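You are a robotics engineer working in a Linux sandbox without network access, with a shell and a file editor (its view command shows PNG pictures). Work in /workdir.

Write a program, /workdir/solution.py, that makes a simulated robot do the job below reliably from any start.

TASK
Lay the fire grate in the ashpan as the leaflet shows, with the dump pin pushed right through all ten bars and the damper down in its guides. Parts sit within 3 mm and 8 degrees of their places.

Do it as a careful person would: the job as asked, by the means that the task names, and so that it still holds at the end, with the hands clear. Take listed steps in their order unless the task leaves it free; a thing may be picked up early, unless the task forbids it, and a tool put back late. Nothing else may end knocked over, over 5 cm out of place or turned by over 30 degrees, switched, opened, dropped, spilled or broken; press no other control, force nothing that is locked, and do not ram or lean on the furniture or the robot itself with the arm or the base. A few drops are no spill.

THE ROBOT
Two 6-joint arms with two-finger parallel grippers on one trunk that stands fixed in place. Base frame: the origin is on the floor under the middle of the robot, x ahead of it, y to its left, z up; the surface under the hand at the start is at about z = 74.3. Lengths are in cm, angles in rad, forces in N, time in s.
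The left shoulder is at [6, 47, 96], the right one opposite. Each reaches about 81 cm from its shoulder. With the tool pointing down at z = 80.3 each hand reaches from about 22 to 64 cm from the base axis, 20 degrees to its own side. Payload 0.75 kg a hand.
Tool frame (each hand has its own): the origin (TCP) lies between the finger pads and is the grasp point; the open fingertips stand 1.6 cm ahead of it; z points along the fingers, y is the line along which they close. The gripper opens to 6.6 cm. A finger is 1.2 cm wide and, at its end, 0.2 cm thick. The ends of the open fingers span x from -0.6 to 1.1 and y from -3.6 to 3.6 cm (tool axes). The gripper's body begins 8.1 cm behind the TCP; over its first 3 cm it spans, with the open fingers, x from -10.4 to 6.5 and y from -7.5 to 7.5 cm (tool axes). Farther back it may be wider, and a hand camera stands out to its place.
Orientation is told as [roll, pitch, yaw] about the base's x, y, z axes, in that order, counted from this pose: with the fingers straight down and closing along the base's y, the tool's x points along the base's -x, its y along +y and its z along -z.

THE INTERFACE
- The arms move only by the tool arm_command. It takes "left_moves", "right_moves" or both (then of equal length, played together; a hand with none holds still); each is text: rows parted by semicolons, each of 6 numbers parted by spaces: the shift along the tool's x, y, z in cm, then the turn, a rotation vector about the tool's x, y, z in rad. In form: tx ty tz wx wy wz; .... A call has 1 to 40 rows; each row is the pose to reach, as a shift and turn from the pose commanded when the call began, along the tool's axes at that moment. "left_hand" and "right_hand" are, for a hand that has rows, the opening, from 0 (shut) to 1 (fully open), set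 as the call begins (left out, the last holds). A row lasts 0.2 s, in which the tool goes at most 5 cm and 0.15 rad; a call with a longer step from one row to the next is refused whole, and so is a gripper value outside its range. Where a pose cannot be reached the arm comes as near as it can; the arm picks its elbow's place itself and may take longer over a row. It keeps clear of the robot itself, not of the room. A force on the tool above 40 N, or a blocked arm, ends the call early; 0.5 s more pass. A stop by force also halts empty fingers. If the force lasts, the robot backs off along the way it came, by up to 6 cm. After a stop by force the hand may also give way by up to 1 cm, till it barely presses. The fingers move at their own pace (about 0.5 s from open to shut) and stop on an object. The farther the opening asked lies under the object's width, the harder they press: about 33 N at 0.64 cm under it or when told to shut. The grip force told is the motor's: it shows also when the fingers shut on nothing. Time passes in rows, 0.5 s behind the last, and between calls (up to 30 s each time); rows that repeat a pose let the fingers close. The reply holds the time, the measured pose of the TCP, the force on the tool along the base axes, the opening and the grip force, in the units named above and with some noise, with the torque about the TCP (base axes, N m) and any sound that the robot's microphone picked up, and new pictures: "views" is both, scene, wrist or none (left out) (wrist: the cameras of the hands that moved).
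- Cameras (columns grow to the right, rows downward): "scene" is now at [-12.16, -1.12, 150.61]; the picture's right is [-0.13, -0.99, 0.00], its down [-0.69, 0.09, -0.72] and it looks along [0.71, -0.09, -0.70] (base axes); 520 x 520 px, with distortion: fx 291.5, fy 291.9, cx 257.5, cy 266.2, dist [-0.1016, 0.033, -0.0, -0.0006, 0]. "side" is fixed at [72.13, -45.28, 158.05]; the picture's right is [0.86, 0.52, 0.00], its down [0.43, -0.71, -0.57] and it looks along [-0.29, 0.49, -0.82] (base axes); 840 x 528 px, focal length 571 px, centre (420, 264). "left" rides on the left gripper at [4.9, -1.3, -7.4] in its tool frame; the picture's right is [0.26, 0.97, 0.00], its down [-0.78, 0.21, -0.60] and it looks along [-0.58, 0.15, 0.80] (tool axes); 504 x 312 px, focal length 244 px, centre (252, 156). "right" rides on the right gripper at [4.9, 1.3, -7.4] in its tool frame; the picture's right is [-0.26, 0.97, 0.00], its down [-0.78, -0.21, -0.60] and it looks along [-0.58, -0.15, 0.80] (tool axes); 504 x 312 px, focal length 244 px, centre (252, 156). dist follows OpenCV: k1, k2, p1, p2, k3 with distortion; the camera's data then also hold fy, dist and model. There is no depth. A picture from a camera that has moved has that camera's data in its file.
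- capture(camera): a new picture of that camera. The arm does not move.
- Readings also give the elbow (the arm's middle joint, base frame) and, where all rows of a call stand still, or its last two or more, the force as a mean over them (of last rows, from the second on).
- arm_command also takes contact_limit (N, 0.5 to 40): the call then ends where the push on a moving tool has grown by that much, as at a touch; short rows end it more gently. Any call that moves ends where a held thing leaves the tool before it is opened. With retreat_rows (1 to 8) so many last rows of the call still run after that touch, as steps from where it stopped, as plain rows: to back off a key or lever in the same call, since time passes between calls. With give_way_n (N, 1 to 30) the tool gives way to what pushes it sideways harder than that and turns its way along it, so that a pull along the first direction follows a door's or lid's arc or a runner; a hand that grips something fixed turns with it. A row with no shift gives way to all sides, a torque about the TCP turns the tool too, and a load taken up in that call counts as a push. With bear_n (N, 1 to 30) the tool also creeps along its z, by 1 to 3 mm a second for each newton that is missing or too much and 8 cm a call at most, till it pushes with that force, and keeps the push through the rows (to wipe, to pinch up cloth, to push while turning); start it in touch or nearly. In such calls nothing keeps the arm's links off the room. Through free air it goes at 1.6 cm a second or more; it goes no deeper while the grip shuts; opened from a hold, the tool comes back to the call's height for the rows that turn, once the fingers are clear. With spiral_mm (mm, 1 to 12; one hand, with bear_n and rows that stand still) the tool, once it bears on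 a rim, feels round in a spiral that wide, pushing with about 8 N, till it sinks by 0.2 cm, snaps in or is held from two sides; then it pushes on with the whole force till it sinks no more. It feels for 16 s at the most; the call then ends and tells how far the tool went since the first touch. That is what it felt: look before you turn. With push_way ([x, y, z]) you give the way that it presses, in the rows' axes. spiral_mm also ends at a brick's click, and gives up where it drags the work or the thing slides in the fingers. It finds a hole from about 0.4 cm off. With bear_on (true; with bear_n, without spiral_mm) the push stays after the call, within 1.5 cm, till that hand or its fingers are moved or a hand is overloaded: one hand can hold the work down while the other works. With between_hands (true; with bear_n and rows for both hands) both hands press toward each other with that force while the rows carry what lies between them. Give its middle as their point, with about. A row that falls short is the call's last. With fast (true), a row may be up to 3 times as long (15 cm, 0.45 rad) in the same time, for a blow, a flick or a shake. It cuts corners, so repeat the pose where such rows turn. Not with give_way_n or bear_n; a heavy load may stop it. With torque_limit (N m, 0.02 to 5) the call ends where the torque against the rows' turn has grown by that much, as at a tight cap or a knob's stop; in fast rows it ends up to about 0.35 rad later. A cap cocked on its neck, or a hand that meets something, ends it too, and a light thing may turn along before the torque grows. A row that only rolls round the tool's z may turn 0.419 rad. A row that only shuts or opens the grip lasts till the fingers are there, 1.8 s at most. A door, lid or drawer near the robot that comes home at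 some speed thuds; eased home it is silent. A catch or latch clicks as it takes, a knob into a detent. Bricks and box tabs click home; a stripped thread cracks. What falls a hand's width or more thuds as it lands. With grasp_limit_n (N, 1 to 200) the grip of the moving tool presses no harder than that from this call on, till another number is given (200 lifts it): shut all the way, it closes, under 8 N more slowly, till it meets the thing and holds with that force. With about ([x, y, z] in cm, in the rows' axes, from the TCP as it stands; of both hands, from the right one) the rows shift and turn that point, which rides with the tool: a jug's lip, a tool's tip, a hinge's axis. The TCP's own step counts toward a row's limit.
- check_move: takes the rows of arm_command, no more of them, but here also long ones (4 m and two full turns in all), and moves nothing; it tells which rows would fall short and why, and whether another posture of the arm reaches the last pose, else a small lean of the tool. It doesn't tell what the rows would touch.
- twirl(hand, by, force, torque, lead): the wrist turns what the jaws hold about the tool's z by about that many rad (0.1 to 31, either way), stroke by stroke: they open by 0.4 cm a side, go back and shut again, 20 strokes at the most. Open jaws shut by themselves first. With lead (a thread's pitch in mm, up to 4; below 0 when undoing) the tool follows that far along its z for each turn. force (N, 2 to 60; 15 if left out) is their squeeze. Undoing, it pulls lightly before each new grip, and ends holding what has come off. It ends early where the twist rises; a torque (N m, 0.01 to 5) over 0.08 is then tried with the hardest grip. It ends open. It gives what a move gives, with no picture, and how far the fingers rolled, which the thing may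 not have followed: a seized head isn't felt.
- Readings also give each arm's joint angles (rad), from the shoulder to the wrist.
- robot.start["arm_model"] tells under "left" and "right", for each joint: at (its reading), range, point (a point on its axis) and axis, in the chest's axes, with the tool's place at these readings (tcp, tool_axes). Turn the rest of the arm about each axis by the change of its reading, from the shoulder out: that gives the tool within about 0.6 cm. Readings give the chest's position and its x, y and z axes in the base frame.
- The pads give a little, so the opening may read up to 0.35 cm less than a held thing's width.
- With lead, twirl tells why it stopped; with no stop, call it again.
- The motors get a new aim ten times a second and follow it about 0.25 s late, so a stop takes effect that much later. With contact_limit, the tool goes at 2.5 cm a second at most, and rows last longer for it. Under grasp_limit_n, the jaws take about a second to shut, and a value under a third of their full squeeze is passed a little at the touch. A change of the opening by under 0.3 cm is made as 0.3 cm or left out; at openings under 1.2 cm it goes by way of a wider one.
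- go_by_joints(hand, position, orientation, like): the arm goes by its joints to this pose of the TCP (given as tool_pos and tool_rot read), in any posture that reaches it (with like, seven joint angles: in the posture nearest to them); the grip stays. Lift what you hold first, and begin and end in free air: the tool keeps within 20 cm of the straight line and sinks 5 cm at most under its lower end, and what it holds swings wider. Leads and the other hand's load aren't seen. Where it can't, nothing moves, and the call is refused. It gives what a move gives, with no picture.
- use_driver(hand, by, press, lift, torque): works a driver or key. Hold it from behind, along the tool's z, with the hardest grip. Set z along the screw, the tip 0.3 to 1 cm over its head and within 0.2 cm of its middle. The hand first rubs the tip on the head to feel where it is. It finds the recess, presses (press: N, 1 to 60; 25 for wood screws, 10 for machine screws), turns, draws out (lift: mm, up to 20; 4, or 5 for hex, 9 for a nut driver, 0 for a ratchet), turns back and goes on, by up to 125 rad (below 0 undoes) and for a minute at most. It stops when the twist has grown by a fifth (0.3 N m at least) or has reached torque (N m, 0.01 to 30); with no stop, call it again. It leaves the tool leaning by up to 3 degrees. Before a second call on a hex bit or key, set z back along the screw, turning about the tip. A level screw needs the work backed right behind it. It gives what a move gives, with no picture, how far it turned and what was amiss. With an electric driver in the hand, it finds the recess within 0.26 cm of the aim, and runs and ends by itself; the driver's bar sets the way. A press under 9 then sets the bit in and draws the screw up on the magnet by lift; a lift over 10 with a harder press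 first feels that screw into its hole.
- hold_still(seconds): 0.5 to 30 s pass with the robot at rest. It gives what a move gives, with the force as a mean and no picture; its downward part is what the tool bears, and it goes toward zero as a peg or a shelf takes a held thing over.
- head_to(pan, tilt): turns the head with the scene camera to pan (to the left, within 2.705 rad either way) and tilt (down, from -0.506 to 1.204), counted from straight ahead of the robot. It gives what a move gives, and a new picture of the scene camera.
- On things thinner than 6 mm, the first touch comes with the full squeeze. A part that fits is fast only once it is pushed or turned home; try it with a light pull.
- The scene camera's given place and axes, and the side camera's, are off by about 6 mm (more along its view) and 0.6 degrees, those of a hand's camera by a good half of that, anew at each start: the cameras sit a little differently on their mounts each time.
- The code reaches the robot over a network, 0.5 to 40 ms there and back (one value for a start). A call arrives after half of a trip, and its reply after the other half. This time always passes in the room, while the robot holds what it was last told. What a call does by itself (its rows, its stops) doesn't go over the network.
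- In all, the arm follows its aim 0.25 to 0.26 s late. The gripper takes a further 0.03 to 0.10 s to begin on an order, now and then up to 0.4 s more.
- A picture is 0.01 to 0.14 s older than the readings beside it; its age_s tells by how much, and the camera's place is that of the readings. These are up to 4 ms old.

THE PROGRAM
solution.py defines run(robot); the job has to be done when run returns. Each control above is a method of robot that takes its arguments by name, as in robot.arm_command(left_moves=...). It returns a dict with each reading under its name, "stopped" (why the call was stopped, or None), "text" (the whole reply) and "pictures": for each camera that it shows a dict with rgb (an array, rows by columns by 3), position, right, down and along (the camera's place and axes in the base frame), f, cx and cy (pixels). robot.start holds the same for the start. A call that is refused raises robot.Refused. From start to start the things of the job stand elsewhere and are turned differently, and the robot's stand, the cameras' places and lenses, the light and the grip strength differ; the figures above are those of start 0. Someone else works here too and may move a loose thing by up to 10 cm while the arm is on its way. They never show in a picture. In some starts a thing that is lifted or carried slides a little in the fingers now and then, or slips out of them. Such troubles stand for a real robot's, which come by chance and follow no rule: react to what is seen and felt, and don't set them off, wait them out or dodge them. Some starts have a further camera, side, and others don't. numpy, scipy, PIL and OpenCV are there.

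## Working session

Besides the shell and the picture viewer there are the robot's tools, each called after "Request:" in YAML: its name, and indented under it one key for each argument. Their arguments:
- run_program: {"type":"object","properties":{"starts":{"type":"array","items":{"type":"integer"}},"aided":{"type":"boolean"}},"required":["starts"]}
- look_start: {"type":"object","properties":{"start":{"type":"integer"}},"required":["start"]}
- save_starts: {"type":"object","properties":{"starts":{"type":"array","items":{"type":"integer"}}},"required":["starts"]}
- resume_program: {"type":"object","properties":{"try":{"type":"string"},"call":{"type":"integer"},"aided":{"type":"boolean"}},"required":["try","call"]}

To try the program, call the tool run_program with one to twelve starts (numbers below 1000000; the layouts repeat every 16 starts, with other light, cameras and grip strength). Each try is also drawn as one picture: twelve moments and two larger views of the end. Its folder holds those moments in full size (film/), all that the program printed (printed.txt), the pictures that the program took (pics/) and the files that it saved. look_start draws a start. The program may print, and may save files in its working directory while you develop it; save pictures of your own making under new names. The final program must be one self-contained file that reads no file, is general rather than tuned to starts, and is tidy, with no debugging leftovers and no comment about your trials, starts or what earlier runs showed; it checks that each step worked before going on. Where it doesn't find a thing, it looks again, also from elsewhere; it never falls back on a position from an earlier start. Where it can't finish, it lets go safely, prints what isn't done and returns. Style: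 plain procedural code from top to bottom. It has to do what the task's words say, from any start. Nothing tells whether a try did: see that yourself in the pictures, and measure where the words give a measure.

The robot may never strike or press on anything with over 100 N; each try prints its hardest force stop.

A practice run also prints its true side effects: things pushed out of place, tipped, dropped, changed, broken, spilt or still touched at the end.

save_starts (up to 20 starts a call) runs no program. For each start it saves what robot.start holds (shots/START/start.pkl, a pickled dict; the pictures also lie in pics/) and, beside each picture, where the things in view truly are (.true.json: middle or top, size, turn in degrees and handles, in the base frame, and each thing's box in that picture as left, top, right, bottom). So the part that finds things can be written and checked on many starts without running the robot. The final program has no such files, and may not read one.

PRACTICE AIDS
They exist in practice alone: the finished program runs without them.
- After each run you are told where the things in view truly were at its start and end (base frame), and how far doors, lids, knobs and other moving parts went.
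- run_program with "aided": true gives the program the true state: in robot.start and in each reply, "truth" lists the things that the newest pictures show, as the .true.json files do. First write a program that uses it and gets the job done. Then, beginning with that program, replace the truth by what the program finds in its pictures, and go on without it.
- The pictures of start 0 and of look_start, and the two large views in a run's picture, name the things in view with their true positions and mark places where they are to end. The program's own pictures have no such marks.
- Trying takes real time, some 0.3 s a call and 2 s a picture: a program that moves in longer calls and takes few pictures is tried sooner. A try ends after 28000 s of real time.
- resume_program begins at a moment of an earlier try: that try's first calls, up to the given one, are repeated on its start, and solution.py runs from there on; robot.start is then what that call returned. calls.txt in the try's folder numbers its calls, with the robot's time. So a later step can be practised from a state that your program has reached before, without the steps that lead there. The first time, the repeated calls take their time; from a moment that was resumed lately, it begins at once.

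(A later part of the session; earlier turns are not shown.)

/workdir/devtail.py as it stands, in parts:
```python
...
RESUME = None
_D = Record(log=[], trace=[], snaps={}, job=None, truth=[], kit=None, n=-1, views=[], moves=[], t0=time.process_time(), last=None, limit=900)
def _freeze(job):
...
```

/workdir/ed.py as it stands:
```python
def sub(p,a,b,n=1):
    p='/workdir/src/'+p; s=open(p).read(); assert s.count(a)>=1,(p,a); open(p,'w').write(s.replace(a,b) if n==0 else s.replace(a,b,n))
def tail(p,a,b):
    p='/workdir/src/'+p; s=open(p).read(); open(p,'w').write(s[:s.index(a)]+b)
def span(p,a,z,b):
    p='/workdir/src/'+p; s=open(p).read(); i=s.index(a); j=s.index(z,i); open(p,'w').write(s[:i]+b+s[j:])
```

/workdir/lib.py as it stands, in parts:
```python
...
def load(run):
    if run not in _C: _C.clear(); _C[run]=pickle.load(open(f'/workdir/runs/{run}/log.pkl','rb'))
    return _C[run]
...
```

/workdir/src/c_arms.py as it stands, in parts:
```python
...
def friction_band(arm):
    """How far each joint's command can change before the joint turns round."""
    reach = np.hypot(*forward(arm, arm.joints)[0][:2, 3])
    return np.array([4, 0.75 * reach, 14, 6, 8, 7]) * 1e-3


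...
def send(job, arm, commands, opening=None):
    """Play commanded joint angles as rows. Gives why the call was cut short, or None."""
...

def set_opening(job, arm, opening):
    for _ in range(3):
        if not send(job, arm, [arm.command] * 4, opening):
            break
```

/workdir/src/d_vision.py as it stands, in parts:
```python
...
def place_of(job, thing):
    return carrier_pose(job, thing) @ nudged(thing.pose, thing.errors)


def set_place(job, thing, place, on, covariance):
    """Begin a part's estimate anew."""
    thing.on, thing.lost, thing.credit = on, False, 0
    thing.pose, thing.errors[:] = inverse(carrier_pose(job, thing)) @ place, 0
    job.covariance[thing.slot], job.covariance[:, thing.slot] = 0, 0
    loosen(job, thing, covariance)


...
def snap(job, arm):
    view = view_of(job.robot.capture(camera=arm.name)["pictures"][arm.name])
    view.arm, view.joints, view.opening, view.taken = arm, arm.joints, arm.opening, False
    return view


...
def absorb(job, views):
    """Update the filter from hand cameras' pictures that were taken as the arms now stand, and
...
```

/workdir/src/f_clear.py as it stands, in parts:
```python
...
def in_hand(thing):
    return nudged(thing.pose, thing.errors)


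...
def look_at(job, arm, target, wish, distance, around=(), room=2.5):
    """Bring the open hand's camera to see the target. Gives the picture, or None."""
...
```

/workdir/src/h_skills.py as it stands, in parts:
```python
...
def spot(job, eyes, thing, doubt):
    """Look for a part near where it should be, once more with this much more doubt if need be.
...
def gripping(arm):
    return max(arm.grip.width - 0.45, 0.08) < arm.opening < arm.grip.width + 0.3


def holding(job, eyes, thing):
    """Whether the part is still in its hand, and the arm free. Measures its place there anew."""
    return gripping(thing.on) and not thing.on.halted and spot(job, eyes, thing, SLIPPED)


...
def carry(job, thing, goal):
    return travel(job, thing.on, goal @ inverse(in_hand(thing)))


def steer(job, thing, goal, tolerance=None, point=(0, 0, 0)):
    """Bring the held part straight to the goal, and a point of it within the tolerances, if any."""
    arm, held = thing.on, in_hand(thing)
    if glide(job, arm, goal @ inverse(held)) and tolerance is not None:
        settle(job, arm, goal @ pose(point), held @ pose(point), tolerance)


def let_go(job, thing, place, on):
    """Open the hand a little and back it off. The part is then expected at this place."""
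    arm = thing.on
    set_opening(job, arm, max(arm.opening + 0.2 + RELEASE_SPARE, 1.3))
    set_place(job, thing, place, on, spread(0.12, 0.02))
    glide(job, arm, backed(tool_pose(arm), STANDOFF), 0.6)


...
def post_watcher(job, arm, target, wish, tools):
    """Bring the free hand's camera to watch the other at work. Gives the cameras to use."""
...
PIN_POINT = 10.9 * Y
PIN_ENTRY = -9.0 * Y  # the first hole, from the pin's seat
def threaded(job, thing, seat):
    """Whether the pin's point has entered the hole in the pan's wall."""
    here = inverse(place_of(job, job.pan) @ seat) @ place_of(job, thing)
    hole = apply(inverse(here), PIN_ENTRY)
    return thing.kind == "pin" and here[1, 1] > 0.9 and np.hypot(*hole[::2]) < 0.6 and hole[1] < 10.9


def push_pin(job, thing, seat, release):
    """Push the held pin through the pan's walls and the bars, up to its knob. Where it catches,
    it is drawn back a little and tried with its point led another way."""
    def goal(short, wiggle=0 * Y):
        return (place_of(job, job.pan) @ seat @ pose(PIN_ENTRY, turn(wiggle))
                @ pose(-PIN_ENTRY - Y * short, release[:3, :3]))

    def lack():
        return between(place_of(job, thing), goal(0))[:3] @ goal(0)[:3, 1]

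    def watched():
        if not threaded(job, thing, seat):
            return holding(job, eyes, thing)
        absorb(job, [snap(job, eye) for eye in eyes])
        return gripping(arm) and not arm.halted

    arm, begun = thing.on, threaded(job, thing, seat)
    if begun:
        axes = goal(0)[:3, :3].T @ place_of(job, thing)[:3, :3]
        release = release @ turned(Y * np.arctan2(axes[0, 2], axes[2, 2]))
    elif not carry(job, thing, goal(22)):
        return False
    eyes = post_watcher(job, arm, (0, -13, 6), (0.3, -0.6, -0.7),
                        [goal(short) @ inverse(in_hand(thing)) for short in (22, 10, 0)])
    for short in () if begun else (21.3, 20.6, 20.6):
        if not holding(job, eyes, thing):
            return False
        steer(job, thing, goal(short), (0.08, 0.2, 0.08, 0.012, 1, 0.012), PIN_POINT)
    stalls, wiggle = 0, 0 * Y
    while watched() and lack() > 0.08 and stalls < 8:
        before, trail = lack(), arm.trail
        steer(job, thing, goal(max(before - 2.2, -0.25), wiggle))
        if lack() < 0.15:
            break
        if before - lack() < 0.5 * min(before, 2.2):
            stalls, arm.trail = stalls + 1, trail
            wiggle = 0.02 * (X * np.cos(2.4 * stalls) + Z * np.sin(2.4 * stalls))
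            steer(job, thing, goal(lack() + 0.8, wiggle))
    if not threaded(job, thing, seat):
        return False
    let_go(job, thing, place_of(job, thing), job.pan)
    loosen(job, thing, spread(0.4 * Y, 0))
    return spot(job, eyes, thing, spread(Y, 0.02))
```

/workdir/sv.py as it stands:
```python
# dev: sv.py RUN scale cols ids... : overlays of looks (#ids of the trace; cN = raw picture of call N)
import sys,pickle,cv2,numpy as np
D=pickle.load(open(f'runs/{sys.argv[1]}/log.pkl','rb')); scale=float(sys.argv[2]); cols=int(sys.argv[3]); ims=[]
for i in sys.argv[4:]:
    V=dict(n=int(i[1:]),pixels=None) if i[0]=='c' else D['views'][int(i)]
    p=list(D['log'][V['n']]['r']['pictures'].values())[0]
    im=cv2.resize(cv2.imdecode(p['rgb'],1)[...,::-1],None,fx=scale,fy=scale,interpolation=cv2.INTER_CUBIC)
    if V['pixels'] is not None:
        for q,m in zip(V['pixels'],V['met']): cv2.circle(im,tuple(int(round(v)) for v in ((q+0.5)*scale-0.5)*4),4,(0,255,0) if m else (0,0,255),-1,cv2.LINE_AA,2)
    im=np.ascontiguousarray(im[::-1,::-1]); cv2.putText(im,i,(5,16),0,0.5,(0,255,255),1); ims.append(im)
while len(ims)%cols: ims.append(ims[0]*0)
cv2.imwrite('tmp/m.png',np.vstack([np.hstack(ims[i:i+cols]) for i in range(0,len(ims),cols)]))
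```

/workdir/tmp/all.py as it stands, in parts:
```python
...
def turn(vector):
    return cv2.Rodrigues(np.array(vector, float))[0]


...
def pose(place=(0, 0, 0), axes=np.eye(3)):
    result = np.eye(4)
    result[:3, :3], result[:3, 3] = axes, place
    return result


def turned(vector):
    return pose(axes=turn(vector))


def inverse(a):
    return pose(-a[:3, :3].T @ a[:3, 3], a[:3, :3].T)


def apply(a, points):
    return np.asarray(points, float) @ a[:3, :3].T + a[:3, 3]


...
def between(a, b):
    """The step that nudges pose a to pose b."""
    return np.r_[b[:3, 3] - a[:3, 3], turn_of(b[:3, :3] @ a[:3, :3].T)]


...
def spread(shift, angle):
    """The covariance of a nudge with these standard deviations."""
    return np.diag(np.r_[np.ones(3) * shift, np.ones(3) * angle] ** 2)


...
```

```bash
cd /workdir; python - <<'E'
import json
d=json.load(open('shots/13/pics/000_scene.true.json'))
for x in (d if isinstance(d,list) else d.get('things',d)):
    if any(k in str(x.get('name')) for k in ('pin','damper','ashpan','board')): print(x)
E
awk '$1>=393 && $1<=470' runs/019_start2/trace.txt | cut -c1-230 | head -120
```

```text
{'name': 'damper', 'centre': [33.4, -15.0, 77.7], 'size': [12.0, 2.4, 4.4], 'yaw': -90.0, 'tilt': 2, 'foot_top_z': [75.4, 79.9], 'box': [267, 293, 299, 302]}
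{'name': 'dump pin', 'centre': [33.4, 13.5, 77.2], 'size': [1.6, 1.6, 21.8], 'yaw': 0.0, 'tilt': 90, 'foot_top_z': [76.3, 78.1], 'box': [180, 301, 238, 308]}
{'name': 'ashpan', 'centre': [45.6, 0.0, 79.0], 'size': [18.0, 14.2, 7.0], 'yaw': -90.0, 'tilt': 0, 'foot_top_z': [75.5, 82.5], 'box': [219, 257, 266, 295]}
{'name': 'grate kit board', 'centre': [46.0, 0.0, 75.9], 'size': [54.0, 32.0, 3.2], 'yaw': -90.0, 'tilt': 0, 'foot_top_z': [74.3, 77.5], 'box': [173, 250, 314, 320]}
393 r lift/holding/spot LOOK 393 #182  [-0.01  0.02 -0.02] 0:80/178 8:95/24 9:95/40 13:76/46
393       held pin 13 at [-12.615  13.34    5.6     0.019  -0.001   0.001] change [-0.032 -0.016 -0.216  0.003 -0.023  0.002] truth-est [ 0.11  0.06 -0.3 ]
393 MARK pin 13 lifted cpu 146
395 r carry/travel/go_to 22 tip [  0.11 -31.65   5.15] miss [ 0.03 -0.04  0.11] [-1 -3 -1 -4  2  7] o 1.48 t 664.5 
396 l post_watcher/travel/go_to 20 tip [-5.62  1.78 12.78] miss [-0.29 -0.2   0.25] [ 6 -5 -1 -6  2 11] o 6.61 t 669.5 
398 lr push_pin/holding/spot LOOK 397 #183  [-0.   -0.05  0.01] [0.03 0.   0.03] 0:74/104 3:94/77 4:91/73 5:95/65 6:96/61 7:97/67 8:94/78 9:88/68 10:83/61 12:95/24 13:95/64 14:89/48
398       held pin 13 at [ -0.118 -22.001   5.561  -0.018  -0.259  -0.004] change [ 0.158 -0.037 -0.012  0.     0.02   0.003] truth-est [ 0.12  0.3  -0.26]
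399 r push_pin/steer/glide 2 tip [  0.13 -30.83   5.06] miss [0.04 0.03 0.03] [ 0  0 -1  3  0 -2] o 1.48 t 671.5 
400 r push_pin/steer/settle 1 tip [  0.16 -30.78   5.06] miss [-0.02 -0.02  0.01] [-1 -1  0  0  2  4] o 1.48 t 672.7 
402 lr push_pin/holding/spot LOOK 401 #185  [ 0.01 -0.01  0.  ] [-0.    0.    0.01] 0:73/102 3:94/77 4:93/73 5:93/66 6:98/61 7:91/67 8:92/77 9:82/67 10:83/60 12:85/21 13:89/67 14:95/44
402       held pin 13 at [ -0.    -21.103   5.677  -0.01   -0.263  -0.002] change [ 0.022 -0.027  0.086  0.001  0.009  0.002] truth-est [ 0.    0.3  -0.18]
403 r push_pin/steer/glide 2 tip [  0.17 -30.08   5.14] miss [ 0.01 -0.01 -0.03] [ 0  0  3  6 -6 -8] o 1.48 t 674.7 
405 lr push_pin/holding/spot LOOK 404 #187  [ 0.01 -0.   -0.  ] [ 0.01 -0.   -0.  ] 0:77/100 3:96/77 4:94/73 5:95/66 6:96/63 7:89/68 8:93/77 9:89/66 10:87/55 13:86/66 14:95/46
405       held pin 13 at [  0.013 -20.418   5.795  -0.005  -0.259  -0.001] change [ 0.019 -0.012  0.045  0.001  0.005  0.001] truth-est [-0.01  0.32 -0.2 ]
406 r push_pin/steer/glide 1 tip [  0.11 -29.98   5.1 ] miss [ 0.06 -0.11  0.01] [ -1   1  -4 -13   3  13] o 1.48 t 676.5 
407 r push_pin/steer/settle 1 tip [  0.23 -30.09   5.06] miss [0.01 0.04 0.05] [ 1 -2  1  3 -2 -5] o 1.48 t 677.7 
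409 lr watched/holding/spot LOOK 408 #189  [-0.  0.  0.] [-0.01  0.01  0.01] 0:77/100 3:92/79 4:94/73 5:95/66 6:96/64 7:94/68 8:94/75 9:89/65 10:82/58 13:89/66 14:93/44
409       held pin 13 at [  0.027 -20.417   5.745  -0.003  -0.268   0.001] change [ 0.011 -0.008  0.03   0.     0.003  0.001] truth-est [-0.03  0.32 -0.14]
410 r push_pin/steer/glide 5 tip [  0.25 -27.91   5.05] miss [-0.08  0.03  0.06] [ -1  -3   3   7   1 -10] o 1.48 t 680.6 
412 lr lay/push_pin/watched LOOK 411 #191  [ 0. -0.  0.] [ 0.01 -0.01 -0.01] 0:74/100 3:94/79 4:93/73 5:95/66 6:95/65 7:83/81 8:94/75 9:90/66 10:85/54 13:76/67 14:92/26
412       held pin 13 at [  0.107 -18.271   5.712  -0.005  -0.262  -0.003] change [ 0.009 -0.009 -0.002  0.     0.001  0.001] truth-est [-0.01  0.27 -0.11]
413 r push_pin/steer/glide 5 tip [  0.13 -25.86   5.06] miss [0.05 0.14 0.05] [  2   0   0   7  -3 -17] o 1.48 t 683.6 
415 lr lay/push_pin/watched LOOK 414 #193  [-0.01 -0.    0.  ] [-0.01  0.02 -0.01] 0:73/102 3:92/80 4:90/74 5:94/67 6:93/88 7:85/81 8:94/76 9:90/65 10:85/54 13:86/65 14:96/26
415       held pin 13 at [  0.039 -16.191   5.746  -0.003  -0.255  -0.01 ] change [ 0.004 -0.007  0.007  0.     0.001  0.001] truth-est [-0.04  0.29 -0.15]
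416 r push_pin/steer/glide 5 tip [  0.21 -23.7    5.12] miss [-0.03  0.05 -0.01] [ 2  0  0 -2  0  4] o 1.48 t 686.7 
418 lr lay/push_pin/watched LOOK 417 #195  [0. 0. 0.] [0.02 0.02 0.01] 0:69/95 3:92/80 4:94/73 5:96/90 6:96/90 7:90/82 8:94/77 9:90/65 10:83/55 13:76/60 14:92/26
418       held pin 13 at [  0.035 -14.03    5.847  -0.001  -0.264   0.001] change [ 0.006 -0.001 -0.003 -0.     0.001  0.   ] truth-est [-0.04  0.33 -0.15]
419 r push_pin/steer/glide 5 tip [  0.1  -21.46   5.15] miss [ 0.08 -0.02 -0.04] [  2   3  -5 -18   1  19] o 1.48 t 689.4 
421 lr lay/push_pin/watched LOOK 420 #197  [ 0.   -0.01  0.  ] [ 0.01 -0.03 -0.01] 0:69/93 3:92/81 4:92/98 5:96/92 6:96/92 7:91/82 8:94/77 9:92/66 10:85/55 13:77/58 14:96/26
421       held pin 13 at [ -0.108 -11.856   5.914   0.006  -0.263   0.002] change [-0.001 -0.001 -0.007 -0.    -0.001  0.   ] truth-est [ 0.01  0.36 -0.21]
422 r push_pin/steer/glide 5 tip [  0.18 -19.21   5.17] miss [-0.01 -0.09 -0.07] [-2  1  1  3  1  0] o 1.48 t 692.4 
424 lr lay/push_pin/watched LOOK 423 #199  [-0. -0.  0.] [-0.02  0.01 -0.02] 0:78/107 3:85/106 4:90/99 5:95/94 6:96/91 7:93/86 8:92/90 9:89/67 10:83/56 13:71/59 14:96/26
424       held pin 13 at [-0.07  -9.559  5.853 -0.001 -0.265  0.005] change [ 0.    -0.01  -0.01   0.    -0.001  0.001] truth-est [-0.03  0.36 -0.15]
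425 r push_pin/steer/glide 5 tip [  0.24 -16.96   5.07] miss [-0.07 -0.04  0.04] [ 0 -3  2 -4  1  8] o 1.48 t 695.5 
427 lr lay/push_pin/watched LOOK 426 #201  [-0.  0.  0.] [-0.01  0.   -0.01] 0:82/100 3:91/108 4:94/100 5:96/94 6:94/91 7:93/83 8:83/103 9:88/79 10:82/57 13:81/53 14:96/26
427       held pin 13 at [ 0.012 -7.318  5.796  0.001 -0.264  0.004] change [-0.006 -0.022 -0.021  0.001 -0.002  0.002] truth-est [-0.01  0.32 -0.1 ]
428 r push_pin/steer/glide 5 tip [  0.16 -14.91   5.13] miss [ 0.01  0.16 -0.02] [ 2  2 -3  7  0 -9] o 1.48 t 698.7 
430 lr lay/push_pin/watched LOOK 429 #203  [0. 0. 0.] [ 0.    0.   -0.01] 0:81/121 3:94/109 4:94/99 5:96/93 6:94/90 7:92/83 8:94/106 9:80/92 10:81/71 13:78/46 14:96/27
430       held pin 13 at [ 0.026 -5.268  5.819 -0.004 -0.262 -0.005] change [-0.009 -0.014 -0.013  0.    -0.001  0.001] truth-est [-0.03  0.27 -0.02]
431 r push_pin/steer/glide 5 tip [  0.15 -12.77   5.14] miss [ 0.02  0.06 -0.04] [ 1  2 -1  3 -2 -4] o 1.48 t 701.9 
433 lr lay/push_pin/watched LOOK 432 #205  [0. 0. 0.] [-0.01 -0.    0.02] 0:84/159 3:93/108 4:94/98 5:96/93 6:95/87 7:92/81 8:96/106 9:91/93 10:84/85 12:93/31 13:74/35 14:96/28
433       held pin 13 at [-0.029 -3.131  5.882 -0.002 -0.261 -0.001] change [-0.001 -0.005 -0.012  0.    -0.001  0.001] truth-est [-0.07  0.33 -0.08]
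434 r push_pin/steer/glide 5 tip [  0.17 -10.47   5.2 ] miss [ 0.01 -0.1  -0.1 ] [ -3   2   1   5   1 -10] o 1.48 t 705.1 
436 lr lay/push_pin/watched LOOK 435 #207  [-0.  0.  0.] [-0.01 -0.    0.02] 0:84/194 3:93/107 4:94/98 5:96/89 6:95/86 7:89/77 8:96/105 9:95/95 10:87/87 12:96/32 14:96/28
436       held pin 13 at [-0.005 -0.834  5.929 -0.002 -0.264 -0.003] change [ 0.003 -0.001  0.     0.001 -0.     0.   ] truth-est [ 0.    0.33 -0.13]
437 r push_pin/steer/glide 3 tip [ 0.29 -9.81  5.17] miss [-0.13  0.64 -0.09] [ 11   4   2  13 -21  -6] o 1.48 t 707.6 
439 lr lay/push_pin/watched LOOK 438 #209  [-0.02 -0.02  0.  ] [-0.04 -0.03  0.03] 0:81/212 2:85/21 3:95/106 4:96/96 5:96/89 6:96/85 7:89/77 8:96/106 9:88/95 10:88/85 12:96/31 13:83/24 14:96/27
439       held pin 13 at [ 0.093 -0.205  5.791 -0.015 -0.254 -0.   ] change [-0.     0.001 -0.009  0.001 -0.     0.   ] truth-est [-0.09  0.3   0.01]
440 r push_pin/steer/glide 2 tip [ 0.51 -9.48  5.07] miss [-0.33  0.32  0.01] [ 10  -1  -1 -10   4  22] o 1.48 t 710.5 
441 r lay/push_pin/let_go open 2.23 -> 2.28 force 0.1
442 r push_pin/let_go/glide 5 tip [-0.73 -9.56  7.49] miss [ 0.53 -0.96  0.3 ] [-22  -9   1  -3  13 -10] o 2.28 t 714.8 
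444 lr lay/push_pin/spot LOOK 443 #211  [-0.   -0.03  0.  ] [-0.08 -0.12 -0.01] 0:63/276 1:84/26 2:63/30 3:87/109 4:90/101 5:93/92 6:94/88 7:91/102 8:80/110 9:59/100 !10:49/91 11:72/33 12:71/49 13:72/33 14:96/28
444       moved pin 13 to [ 0.208  0.039  5.774 -0.001 -0.269 -0.011] truth-est [-0.11  0.26 -0.07]
444 MARK stock cpu 162
445 r grasp/travel/go_to 4 tip [  0.03 -10.81   8.13] miss [ 0.08 -0.14 -0.  ] [  0   1  -4 -10   4   7] o 2.96 t 719.0 
446 r lay/grasp/spot LOOK 446 #213  [-0.06 -0.05  0.01] 0:91/167 2:76/25 3:100/37 4:100/35 5:100/34 6:100/31 7:94/38 8:97/38 9:97/36 10:97/34 11:93/30 12:96/32 13:95/24
447 r lay/grasp/glide 4 tip [  0.24 -10.5    6.71] miss [-0.14  0.05 -0.04] [2 0 3 2 0 0] o 2.96 t 721.2 
448 r lay/grasp/settle 1 tip [  0.28 -10.29   6.67] miss [-0.18 -0.09 -0.13] [-1  1  2  1  6  0] o 2.96 t 722.4 
449 r lay/grasp/settle 1 tip [  0.11 -10.33   6.61] miss [-0.03 -0.09  0.01] [-2 -1  1  2  3 -3] o 2.96 t 723.5 
450 r lay/grasp/spot LOOK 450 #214  [-0.05 -0.04  0.01] 0:89/155 2:72/22 3:100/40 4:100/39 5:100/37 6:100/34 7:94/36 8:100/41 9:97/37 10:94/37 11:75/32 12:94/34 13:100/26
451 r lay/grasp/glide 3 tip [-0.05 -9.93  5.25] miss [ 0.16 -0.06  0.13] [-3 -3  2  3 -5 -1] o 2.96 t 725.5 
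452 r lay/grasp/settle 1 tip [  0.17 -10.01   5.29] miss [-0.08  0.02  0.02] [ 0  0 -1  3  5 -3] o 2.96 t 726.7 
453 r assemble/lay/grasp open 0 -> 1.48 force 30.4
453 MARK pin 13 lifted cpu 164
454 l post_watcher/travel/go_to 4 tip [-5.22 -0.42 16.49] miss [-0.06 -0.04  0.2 ] [ 1 -4  1  0  0 -1] o 6.61 t 730.0 
456 lr lay/push_pin/watched LOOK 455 #215  [ 0.01 -0.07 -0.01] [-0.01 -0.01  0.03] 0:81/243 1:72/22 2:62/27 3:96/80 4:97/90 5:95/91 6:100/88 7:79/79 8:92/70 9:82/57 10:92/40 11:70/24 12:96/27 13:70/24 14:95/41
456       held pin 13 at [ 0.21  -0.041  5.857  0.    -0.27  -0.   ] change [ 0.003  0.004 -0.04   0.    -0.004 -0.   ] truth-est [-0.11  0.34 -0.16]
457 r push_pin/steer/glide 2 tip [ 0.24 -9.96  5.32] miss [-0.16  0.54 -0.06] [11  4 -5  0 -4  8] o 1.48 t 732.8 
458 r push_pin/steer/glide 2 tip [  0.13 -10.75   5.32] miss [-0.02 -0.01 -0.03] [ 2 -1  1 -7 -2  4] o 1.48 t 734.1 
460 lr lay/push_pin/watched LOOK 459 #217  [-0.01  0.02 -0.  ] [-0.02 -0.01  0.  ] 0:84/201 3:95/80 4:96/90 5:95/93 6:100/87 7:80/81 8:90/72 9:82/57 10:92/39 11:76/26 12:92/28 13:72/22 14:95/41
460       held pin 13 at [-0.07  -0.809  5.95   0.01  -0.268  0.017] change [-0.061 -0.029 -0.187  0.003 -0.019  0.002] truth-est [ 0.07  0.31 -0.25]
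461 r push_pin/steer/glide 3 tip [ 0.23 -9.95  5.3 ] miss [-0.12  0.55 -0.01] [  8   2   0  10 -11  -2] o 1.48 t 736.9 
463 lr lay/push_pin/watched LOOK 462 #219  [-0.01  0.   -0.  ] [-0.01 -0.01  0.02] 0:87/231 1:68/22 2:66/24 3:98/79 4:96/90 5:96/91 6:100/87 7:76/80 8:91/71 9:92/55 10:100/39 11:62/27 12:96/29 13:55/20 14:97/41
463       held pin 13 at [-0.015 -0.01   5.613 -0.023 -0.264  0.026] change [ 0.003  0.009 -0.021 -0.    -0.001 -0.001] truth-est [0.12 0.31 0.09]
464 r push_pin/steer/glide 2 tip [ 0.45 -9.82  5.3 ] miss [-0.33  0.44 -0.03] [ 8  2 -2  6  2  4] o 1.48 t 739.6 
465 r push_pin/steer/glide 2 tip [  0.16 -10.     5.31] miss [-0.08 -0.61 -0.06] [-9 -2  2 -8 17 11] o 1.48 t 740.9 
467 lr lay/push_pin/watched LOOK 466 #221  [-0.01 -0.03  0.  ] [-0.03 -0.04 -0.03] 0:57/224 1:59/22 !2:45/22 3:81/79 4:87/91 5:89/93 6:94/87 7:85/81 8:65/72 9:58/53 10:84/38 11:75/24 12:100/27 13:70/24 14:92/41
467       held pin 13 at [ 0.101 -0.115  5.964  0.011 -0.284 -0.001] change [ 0.003  0.009 -0.025 -0.    -0.001 -0.   ] truth-est [ 0.1   0.41 -0.16]
468 r push_pin/steer/glide 2 tip [ 0.14 -9.88  5.28] miss [-0.03  0.54 -0.02] [  7   7 -11   6  -1   4] o 1.48 t 743.5 
469 r push_pin/steer/glide 2 tip [  0.15 -10.77   5.27] miss [ 0.02  0.11 -0.04] [ 4  2 -4 -9 -1 -8] o 1.48 t 744.9 
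```

```bash
cd /workdir; python sv.py 019_start2 2 2 189 190 209 210 211 212
```

```text
(no output)
```

View /workdir/tmp/m.png

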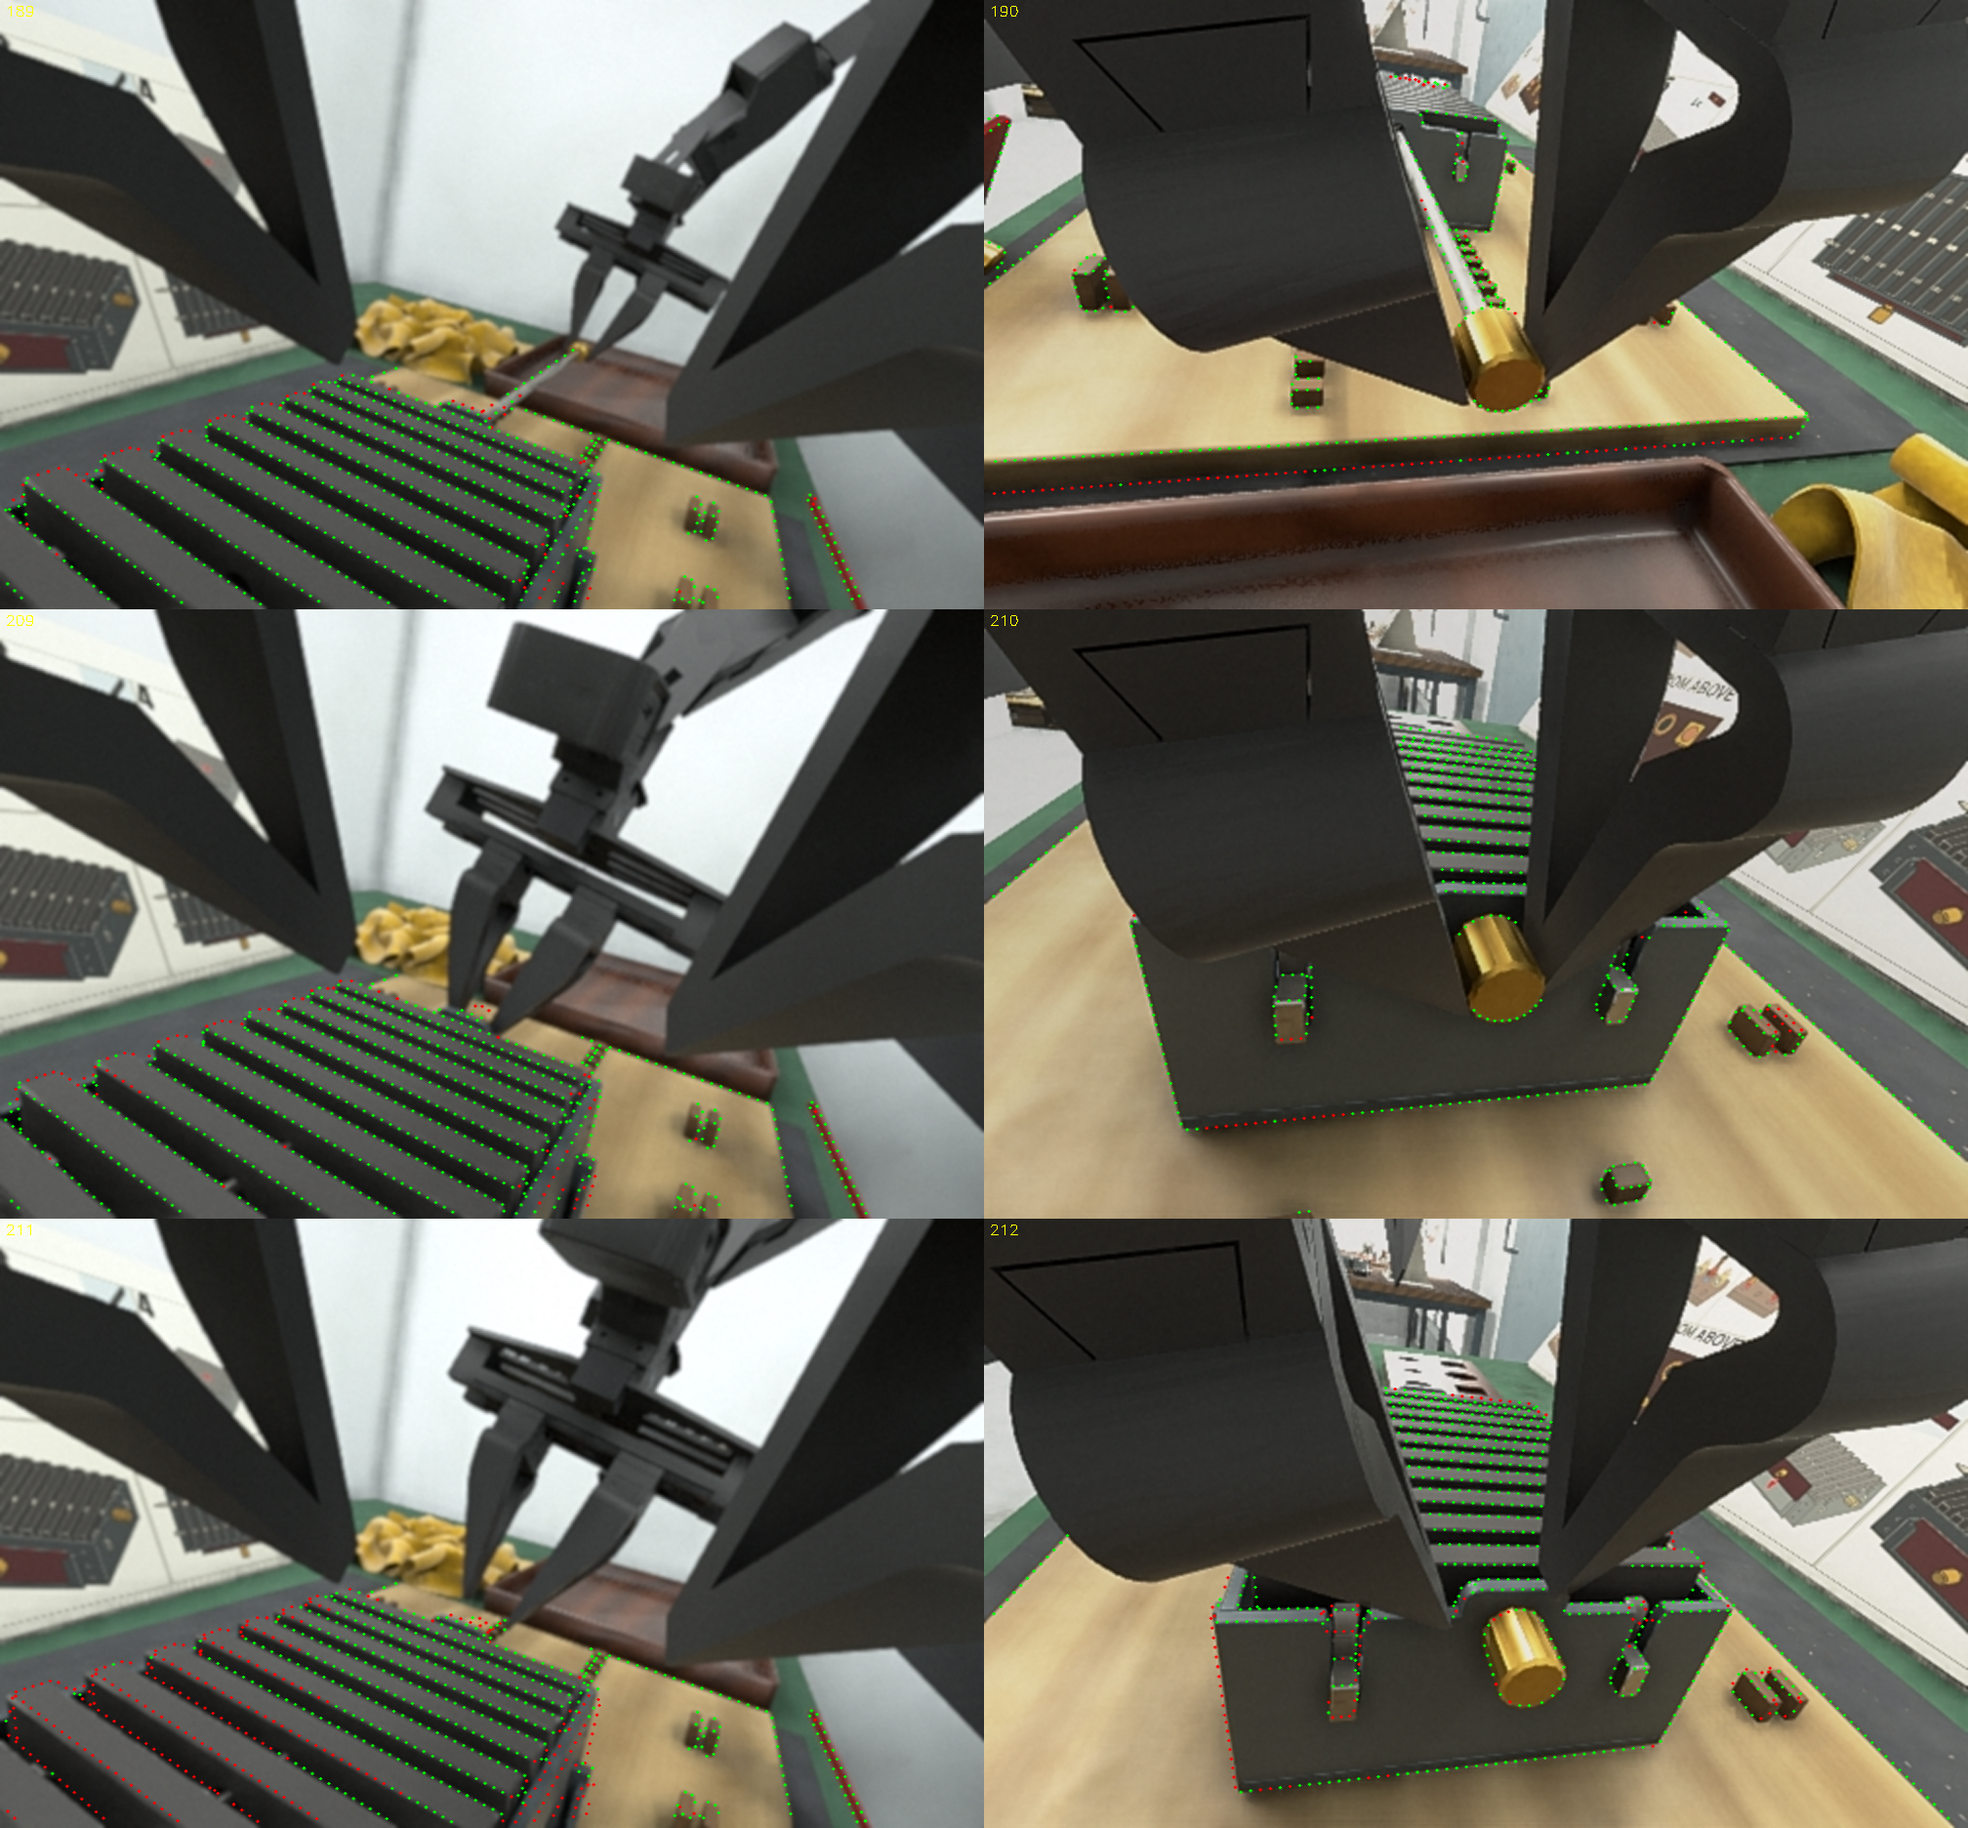

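```bash
cd /workdir; cat runs/019_start1/printed.txt | head -30 | cut -c1-200; grep -n "EVENT" runs/019_start1/trace.txt | cut -c1-200 | head -30; grep -n "MARK" runs/019_start1/trace.txt | tail -24
```

```text
right 0:0.87/853 1:0.93/241 2:0.82/96 3:0.91/277 4:0.88/271 5:0.94/218 6:0.82/239 7:0.99/139 8:0.88/17 9:1.00/17 10:0.96/24 11:1.00/40 12:0.73/41 13:0.94/78 14:0.07/215
left 0:0.87/889 1:0.75/114 2:0.90/329 3:0.86/7 4:1.00/10 5:0.96/24 6:0.97/36 7:0.65/40 8:0.93/275 9:0.93/315 10:0.85/291 11:0.91/170 12:0.97/115 13:0.92/180 14:0.00/0
search damper 14 True [-16.157 -11.336   0.858  -0.575  -0.023  -3.038] [(240, 1006, -0.06), (214, 1001, -0.02), (160, 953, -0.57), (145, 957, -0.58)]
bearer 1 True 2.4 rr [-0.03 -0.04  0.02]
bearer 2 True 2.5 ll [0.02 0.02 0.01]
bar 3 True 2.1 rr [ 0.01  0.03 -0.  ]
bar 4 True 2.1 rr [0.01 0.05 0.01]
bar 5 True 1.8 rr [-0.02  0.02 -0.02]
bar 6 True 1.8 rr [-0.03  0.02  0.01]
bar 7 True 2.1 rr [-0.07  0.01 -0.02]
bar 8 True 3.6 ll [0.06 0.03 0.01]
bar 9 True 2.5 ll [-0.02 -0.01  0.01]
bar 10 True 2.2 ll [-0.   -0.01  0.01]
bar 11 True 1.9 ll [-0.03  0.01 -0.  ]
bar 12 True 2.2 ll [-0.02  0.01 -0.  ]
pin 13 False 0.5 rr [ 0.2  -0.28 -0.1 ]
pin 13 False 0.4 rr [-0.08 -0.82  0.2 ]
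pin 13 False 0.4 rr [-0.01 -1.16  0.18]
pin 13 False 0.4 rr [-0.03 -1.48  0.18]
pin 13 False 0.4 rr [ 0.21 -0.53  0.39]
pin 13 False 0.4 rr [-0.01 -1.01  0.18]
pin 13 False 0.4 rr [-0.08 -0.84  0.22]
Traceback (most recent call last):
  File "solution.py", line 2120, in run
    _run(_wrap(robot))
    ~~~~^^^^^^^^^^^^^^
  File "solution.py", line 2004, in run
    assemble(job)
    ~~~~~~~~^^^^^
  File "solution.py", line 1993, in assemble
559:510 EVENT arm_command stopped in row 4 (right hand): the force on the tool passed its limit at 40 N (the readings are from after the stop); the commanded pose is now the measured one None
574:525 EVENT arm_command stopped in row 3 (right hand): the force on the tool passed its limit at 40 N (the readings are from after the stop); the commanded pose is now the measured one None
582:533 EVENT arm_command stopped in row 3 (right hand): the force on the tool passed its limit at 40 N (the readings are from after the stop); the commanded pose is now the measured one None
590:541 EVENT arm_command stopped in row 4 (right hand): the force on the tool passed its limit at 40 N (the readings are from after the stop); the commanded pose is now the measured one None
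618:571 EVENT arm_command stopped in row 4 (right hand): the force on the tool passed its limit at 40 N (the readings are from after the stop); the commanded pose is now the measured one None
626:579 EVENT arm_command stopped in row 4 (right hand): the force on the tool passed its limit at 40 N (the readings are from after the stop); the commanded pose is now the measured one None
634:587 EVENT arm_command stopped in row 3 (right hand): the force on the tool passed its limit at 40 N (the readings are from after the stop); the commanded pose is now the measured one None
653:606 EVENT arm_command stopped in row 4 (right hand): the force on the tool passed its limit at 40 N (the readings are from after the stop); the commanded pose is now the measured one None
661:614 EVENT arm_command stopped in row 4 (right hand): the force on the tool passed its limit at 40 N (the readings are from after the stop); the commanded pose is now the measured one None
723:676 EVENT arm_command stopped in row 4 (right hand): the force on the tool passed its limit at 40 N (the readings are from after the stop); the commanded pose is now the measured one None
770:724 EVENT arm_command stopped in row 3 (right hand): the force on the tool passed its limit at 40 N (the readings are from after the stop); the commanded pose is now the measured one None
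778:732 EVENT arm_command stopped in row 3 (right hand): the force on the tool passed its limit at 40 N (the readings are from after the stop); the commanded pose is now the measured one None
834:788 EVENT arm_command stopped in row 4 (right hand): the force on the tool passed its limit at 40 N (the readings are from after the stop); the commanded pose is now the measured one None
842:796 EVENT arm_command stopped in row 4 (right hand): the force on the tool passed its limit at 40 N (the readings are from after the stop); the commanded pose is now the measured one None
850:804 EVENT arm_command stopped in row 3 (right hand): the force on the tool passed its limit at 40 N (the readings are from after the stop); the commanded pose is now the measured one None
869:823 EVENT arm_command stopped in row 4 (right hand): the force on the tool passed its limit at 40 N (the readings are from after the stop); the commanded pose is now the measured one None
893:848 EVENT arm_command stopped in row 3 (right hand): the force on the tool passed its limit at 40 N (the readings are from after the stop); the commanded pose is now the measured one None
912:867 EVENT arm_command stopped in row 3 (right hand): the force on the tool passed its limit at 40 N (the readings are from after the stop); the commanded pose is now the measured one None
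920:875 EVENT arm_command stopped in row 4 (right hand): the force on the tool passed its limit at 40 N (the readings are from after the stop); the commanded pose is now the measured one None
921:876 EVENT arm_command stopped in row 4 (right hand): the force on the tool passed its limit at 40 N (the readings are from after the stop); the commanded pose is now the measured one None
929:884 EVENT arm_command stopped in row 3 (right hand): the force on the tool passed its limit at 40 N (the readings are from after the stop); the commanded pose is now the measured one None
937:892 EVENT arm_command stopped in row 4 (right hand): the force on the tool passed its limit at 40 N (the readings are from after the stop); the commanded pose is now the measured one None
301:265 MARK bar 9 lifted cpu 92
317:281 MARK stock cpu 95
330:290 MARK bar 10 lifted cpu 100
347:307 MARK stock cpu 103
359:317 MARK bar 11 lifted cpu 108
376:333 MARK stock cpu 110
387:342 MARK bar 12 lifted cpu 115
400:355 MARK stock cpu 118
412:365 MARK pin 13 lifted cpu 120
474:427 MARK stock cpu 136
483:435 MARK pin 13 lifted cpu 138
534:486 MARK stock cpu 156
541:492 MARK pin 13 lifted cpu 158
604:557 MARK stock cpu 173
611:563 MARK pin 13 lifted cpu 175
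676:630 MARK stock cpu 188
683:636 MARK pin 13 lifted cpu 190
740:695 MARK stock cpu 204
748:702 MARK pin 13 lifted cpu 206
804:759 MARK stock cpu 221
816:770 MARK pin 13 lifted cpu 223
879:835 MARK stock cpu 236
886:841 MARK pin 13 lifted cpu 238
946:901 MARK end cpu 252
```

```bash
cd /workdir; grep "held pin" runs/019_start1/trace.txt | head -24 | cut -c1-200; for r in 016_start13 017_start13 018_start0; do echo $r; grep "pin 13" runs/$r/trace.txt | head -22 | cut -c1-200 | awk 'NR%3==0'; done; cat u4.py
```

```text
365       held pin 13 at [-12.766  13.122   5.499   0.009  -0.001   0.007] change [-0.02   0.022 -0.145 -0.001 -0.014 -0.001] 
370       held pin 13 at [  0.306 -22.037   5.832  -0.002   0.257   0.013] change [ 0.009  0.022  0.029 -0.001  0.003 -0.002] 
379       held pin 13 at [  0.446 -21.275   5.717   0.002   0.25    0.029] change [-0.003 -0.002 -0.011 -0.    -0.002  0.   ] 
382       held pin 13 at [  0.305 -20.587   5.715  -0.003   0.266   0.012] change [-0.013  0.001  0.014  0.     0.001 -0.   ] 
388       held pin 13 at [  0.31  -20.461   5.742   0.005   0.254   0.011] change [-0.008  0.     0.001  0.     0.    -0.   ] 
392       held pin 13 at [  0.496 -20.942   5.922  -0.014   0.262   0.029] change [-0.005  0.024 -0.01  -0.001 -0.002 -0.002] 
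395       held pin 13 at [  0.456 -18.677   6.116  -0.013   0.254   0.023] change [-0.007  0.004 -0.017  0.    -0.002 -0.   ] 
398       held pin 13 at [  0.328 -16.511   5.975  -0.015   0.265   0.022] change [-0.011  0.004 -0.056 -0.    -0.005 -0.   ] 
401       held pin 13 at [  0.235 -14.195   5.926  -0.01    0.264   0.026] change [-0.01  -0.001 -0.067  0.    -0.005  0.   ] 
404       held pin 13 at [  0.244 -12.296   5.899  -0.018   0.258   0.024] change [-0.008 -0.006 -0.081  0.    -0.006  0.001] 
407       held pin 13 at [ 0.213 -9.958  5.876 -0.008  0.263  0.022] change [-0.025 -0.006 -0.114 -0.    -0.01   0.001] 
410       held pin 13 at [ 0.156 -7.82   5.847 -0.01   0.263  0.018] change [-0.026 -0.003 -0.12  -0.    -0.011  0.001] 
413       held pin 13 at [ 0.108 -5.507  5.799 -0.011  0.265  0.025] change [-0.01   0.002 -0.084 -0.    -0.007  0.   ] 
416       held pin 13 at [ 0.029 -3.485  5.834 -0.006  0.262  0.02 ] change [-0.021 -0.007 -0.087 -0.    -0.008  0.001] 
419       held pin 13 at [-0.058 -1.257  5.728 -0.017  0.258  0.025] change [ 0.021  0.    -0.008  0.     0.     0.   ] 
422       held pin 13 at [-0.006 -0.198  5.544 -0.035  0.269  0.024] change [ 0.015  0.001 -0.013 -0.    -0.     0.   ] 
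438       held pin 13 at [ 0.07  -0.168  5.889 -0.001  0.257  0.018] change [-0.022 -0.025 -0.235  0.003 -0.023  0.002] 
442       held pin 13 at [ 0.175 -0.702  5.812 -0.012  0.262  0.028] change [ 0.001  0.    -0.026  0.    -0.002  0.   ] 
445       held pin 13 at [ 0.181 -0.122  5.775 -0.016  0.263  0.026] change [-0.006  0.003 -0.051 -0.    -0.004 -0.   ] 
449       held pin 13 at [ 0.136 -0.313  5.974  0.006  0.255  0.012] change [ 0.006  0.    -0.021  0.    -0.001  0.   ] 
453       held pin 13 at [ 0.16  -0.958  6.051  0.012  0.258  0.033] change [ 0.005  0.008 -0.008 -0.    -0.001 -0.001] 
456       held pin 13 at [ 0.098 -0.097  5.93  -0.003  0.26   0.034] change [ 0.012  0.011  0.022 -0.     0.003 -0.001] 
460       held pin 13 at [ 0.088 -0.364  5.865 -0.01   0.26   0.024] change [-0.017 -0.008 -0.095  0.    -0.008  0.001] 
464       held pin 13 at [ 0.064 -0.595  6.074  0.015  0.259  0.022] change [ 0.009 -0.001  0.011 -0.     0.001  0.   ] 
016_start13
367       held pin 13 at [ -0.036 -21.802   5.8    -0.005   0.261  -0.004] change [ 0.018  0.001  0.067 -0.     0.006 -0.   ] truth-est [-0.06 -0.1   0.  ]
372       held pin 13 at [ -0.073 -21.001   5.776   0.      0.275  -0.002] change [-0.006 -0.008  0.003 -0.001 -0.003  0.001] truth-est [-0.03 -0.1  -0.08]
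378       held pin 13 at [  0.016 -20.438   5.86   -0.002   0.259   0.001] change [ 0.002 -0.001 -0.019 -0.    -0.001  0.   ] truth-est [-0.02 -0.16 -0.06]
381       held pin 13 at [ -0.042 -18.806   5.944   0.      0.261  -0.003] change [-0.011 -0.007 -0.001 -0.    -0.001  0.001] truth-est [-0.06 -0.19 -0.04]
387       held pin 13 at [  0.123 -15.474   5.833   0.009   0.262  -0.001] change [-0.003 -0.    -0.044  0.    -0.003  0.   ] truth-est [-0.02 -0.13 -0.13]
390       held pin 13 at [ -0.018 -13.841   5.879   0.012   0.265  -0.002] change [-0.008  0.003 -0.034 -0.001 -0.003 -0.   ] truth-est [-0.08 -0.16 -0.08]
396       held pin 13 at [ -0.    -10.497   5.811  -0.001   0.261  -0.001] change [ 0.031  0.006  0.035 -0.     0.006 -0.   ] truth-est [ 0.   -0.1  -0.01]
017_start13
018_start0
from lib import *
run=sys.argv[1]; ims=[]
for a in sys.argv[2:]:
    ids=list(map(int,a.split(',')))
    for seed in range(3):
        job,views=restore_all(run,ids); job.dice=np.random.default_rng(seed)
        H={t.name:in_hand(t) for t in job.things if t.on in job.arms}; t0=time.time()
        absorb(job,views)
        print(ids,scores(job),[v.taken for v in views],round(time.time()-t0,2))
        for t in job.things:
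            if t.name in H: print('    ',between(np.eye(4),place_of(job,t)),between(H[t.name],in_hand(t)))
    ims+=[overlay(v,1.6) for v in views]
sheet(ims,'tmp/m.png',2)
```

```bash
cd /workdir; cp -r src tmp/src_019; python - <<'E'
from ed import *
tail('h_skills.py','def push_pin','''def push_pin(job, thing, seat, release):
    """Push the held pin through the pan's walls and the bars until its knob meets the wall.
    Where it catches, it is drawn back a little and tried with its point led another way."""
    def goal(short, wiggle=0 * Y):
        return (place_of(job, job.pan) @ seat @ pose(PIN_ENTRY, turn(wiggle))
                @ pose(-PIN_ENTRY - Y * short, release[:3, :3]))

    def lack():
        return between(place_of(job, thing), goal(0))[:3] @ goal(0)[:3, 1]

    def watched():
        if not threaded(job, thing, seat):
            return holding(job, eyes, thing)
        absorb(job, [snap(job, eye) for eye in eyes])
        return gripping(arm) and not arm.halted

    arm, begun = thing.on, threaded(job, thing, seat)
    if begun:
        axes = goal(0)[:3, :3].T @ place_of(job, thing)[:3, :3]
        release = release @ turned(Y * np.arctan2(axes[0, 2], axes[2, 2]))
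    elif not carry(job, thing, goal(22)):
        return False
    eyes = post_watcher(job, arm, (0, -13, 6), (0.3, -0.6, -0.7),
                        [goal(short) @ inverse(in_hand(thing)) for short in (22, 10, 0)])
    for short in () if begun else (21.3, 20.6, 20.6):
        if not holding(job, eyes, thing):
            return False
        steer(job, thing, goal(short), (0.08, 0.2, 0.08, 0.012, 1, 0.012), PIN_POINT)
    stalls, wiggle, home = 0, 0 * Y, False
    while not home and watched():
        before, trail = lack(), arm.trail
        short = max(before - 2.2, 0.9) if before > 1.8 else -0.3 - 0.1 * thing.failures
        steer(job, thing, goal(short, wiggle))
        home = short < 0 and lack() < 0.6
        if home:
            relax(job, arm, trail)
        elif lack() > (before + short) / 2:
            stalls, arm.trail = stalls + 1, trail
            wiggle = 0.02 * (X * np.cos(2.4 * stalls) + Z * np.sin(2.4 * stalls))
            steer(job, thing, goal(lack() + 0.8, wiggle) if stalls < 8 else goal(22))
            if stalls == 8:
                return False
    if not threaded(job, thing, seat):
        return False
    let_go(job, thing, goal(0) if home else place_of(job, thing), job.pan)
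    if home:
        set_place(job, thing, goal(0), job.pan, spread((0.04, 0.4, 0.04), 0.003))
    look_at(job, arm, apply(place_of(job, thing), -PIN_POINT), (0.6, 0, -0.8), 17)
    return spot(job, eyes, thing, spread((0.1, 1, 0.3), 0.05))
''')
sub('c_arms.py','def set_opening','''def relax(job, arm, trail):
    """Take back the lead that the command has built up against something in the way."""
    arm.trail = trail
    send(job, arm, [arm.joints + trail + friction_band(arm) / 2] * 3)


def set_opening''')
E
sed -i 's/limit=900/limit=760/' devtail.py; ./build.sh
```

```text
(no output)
```

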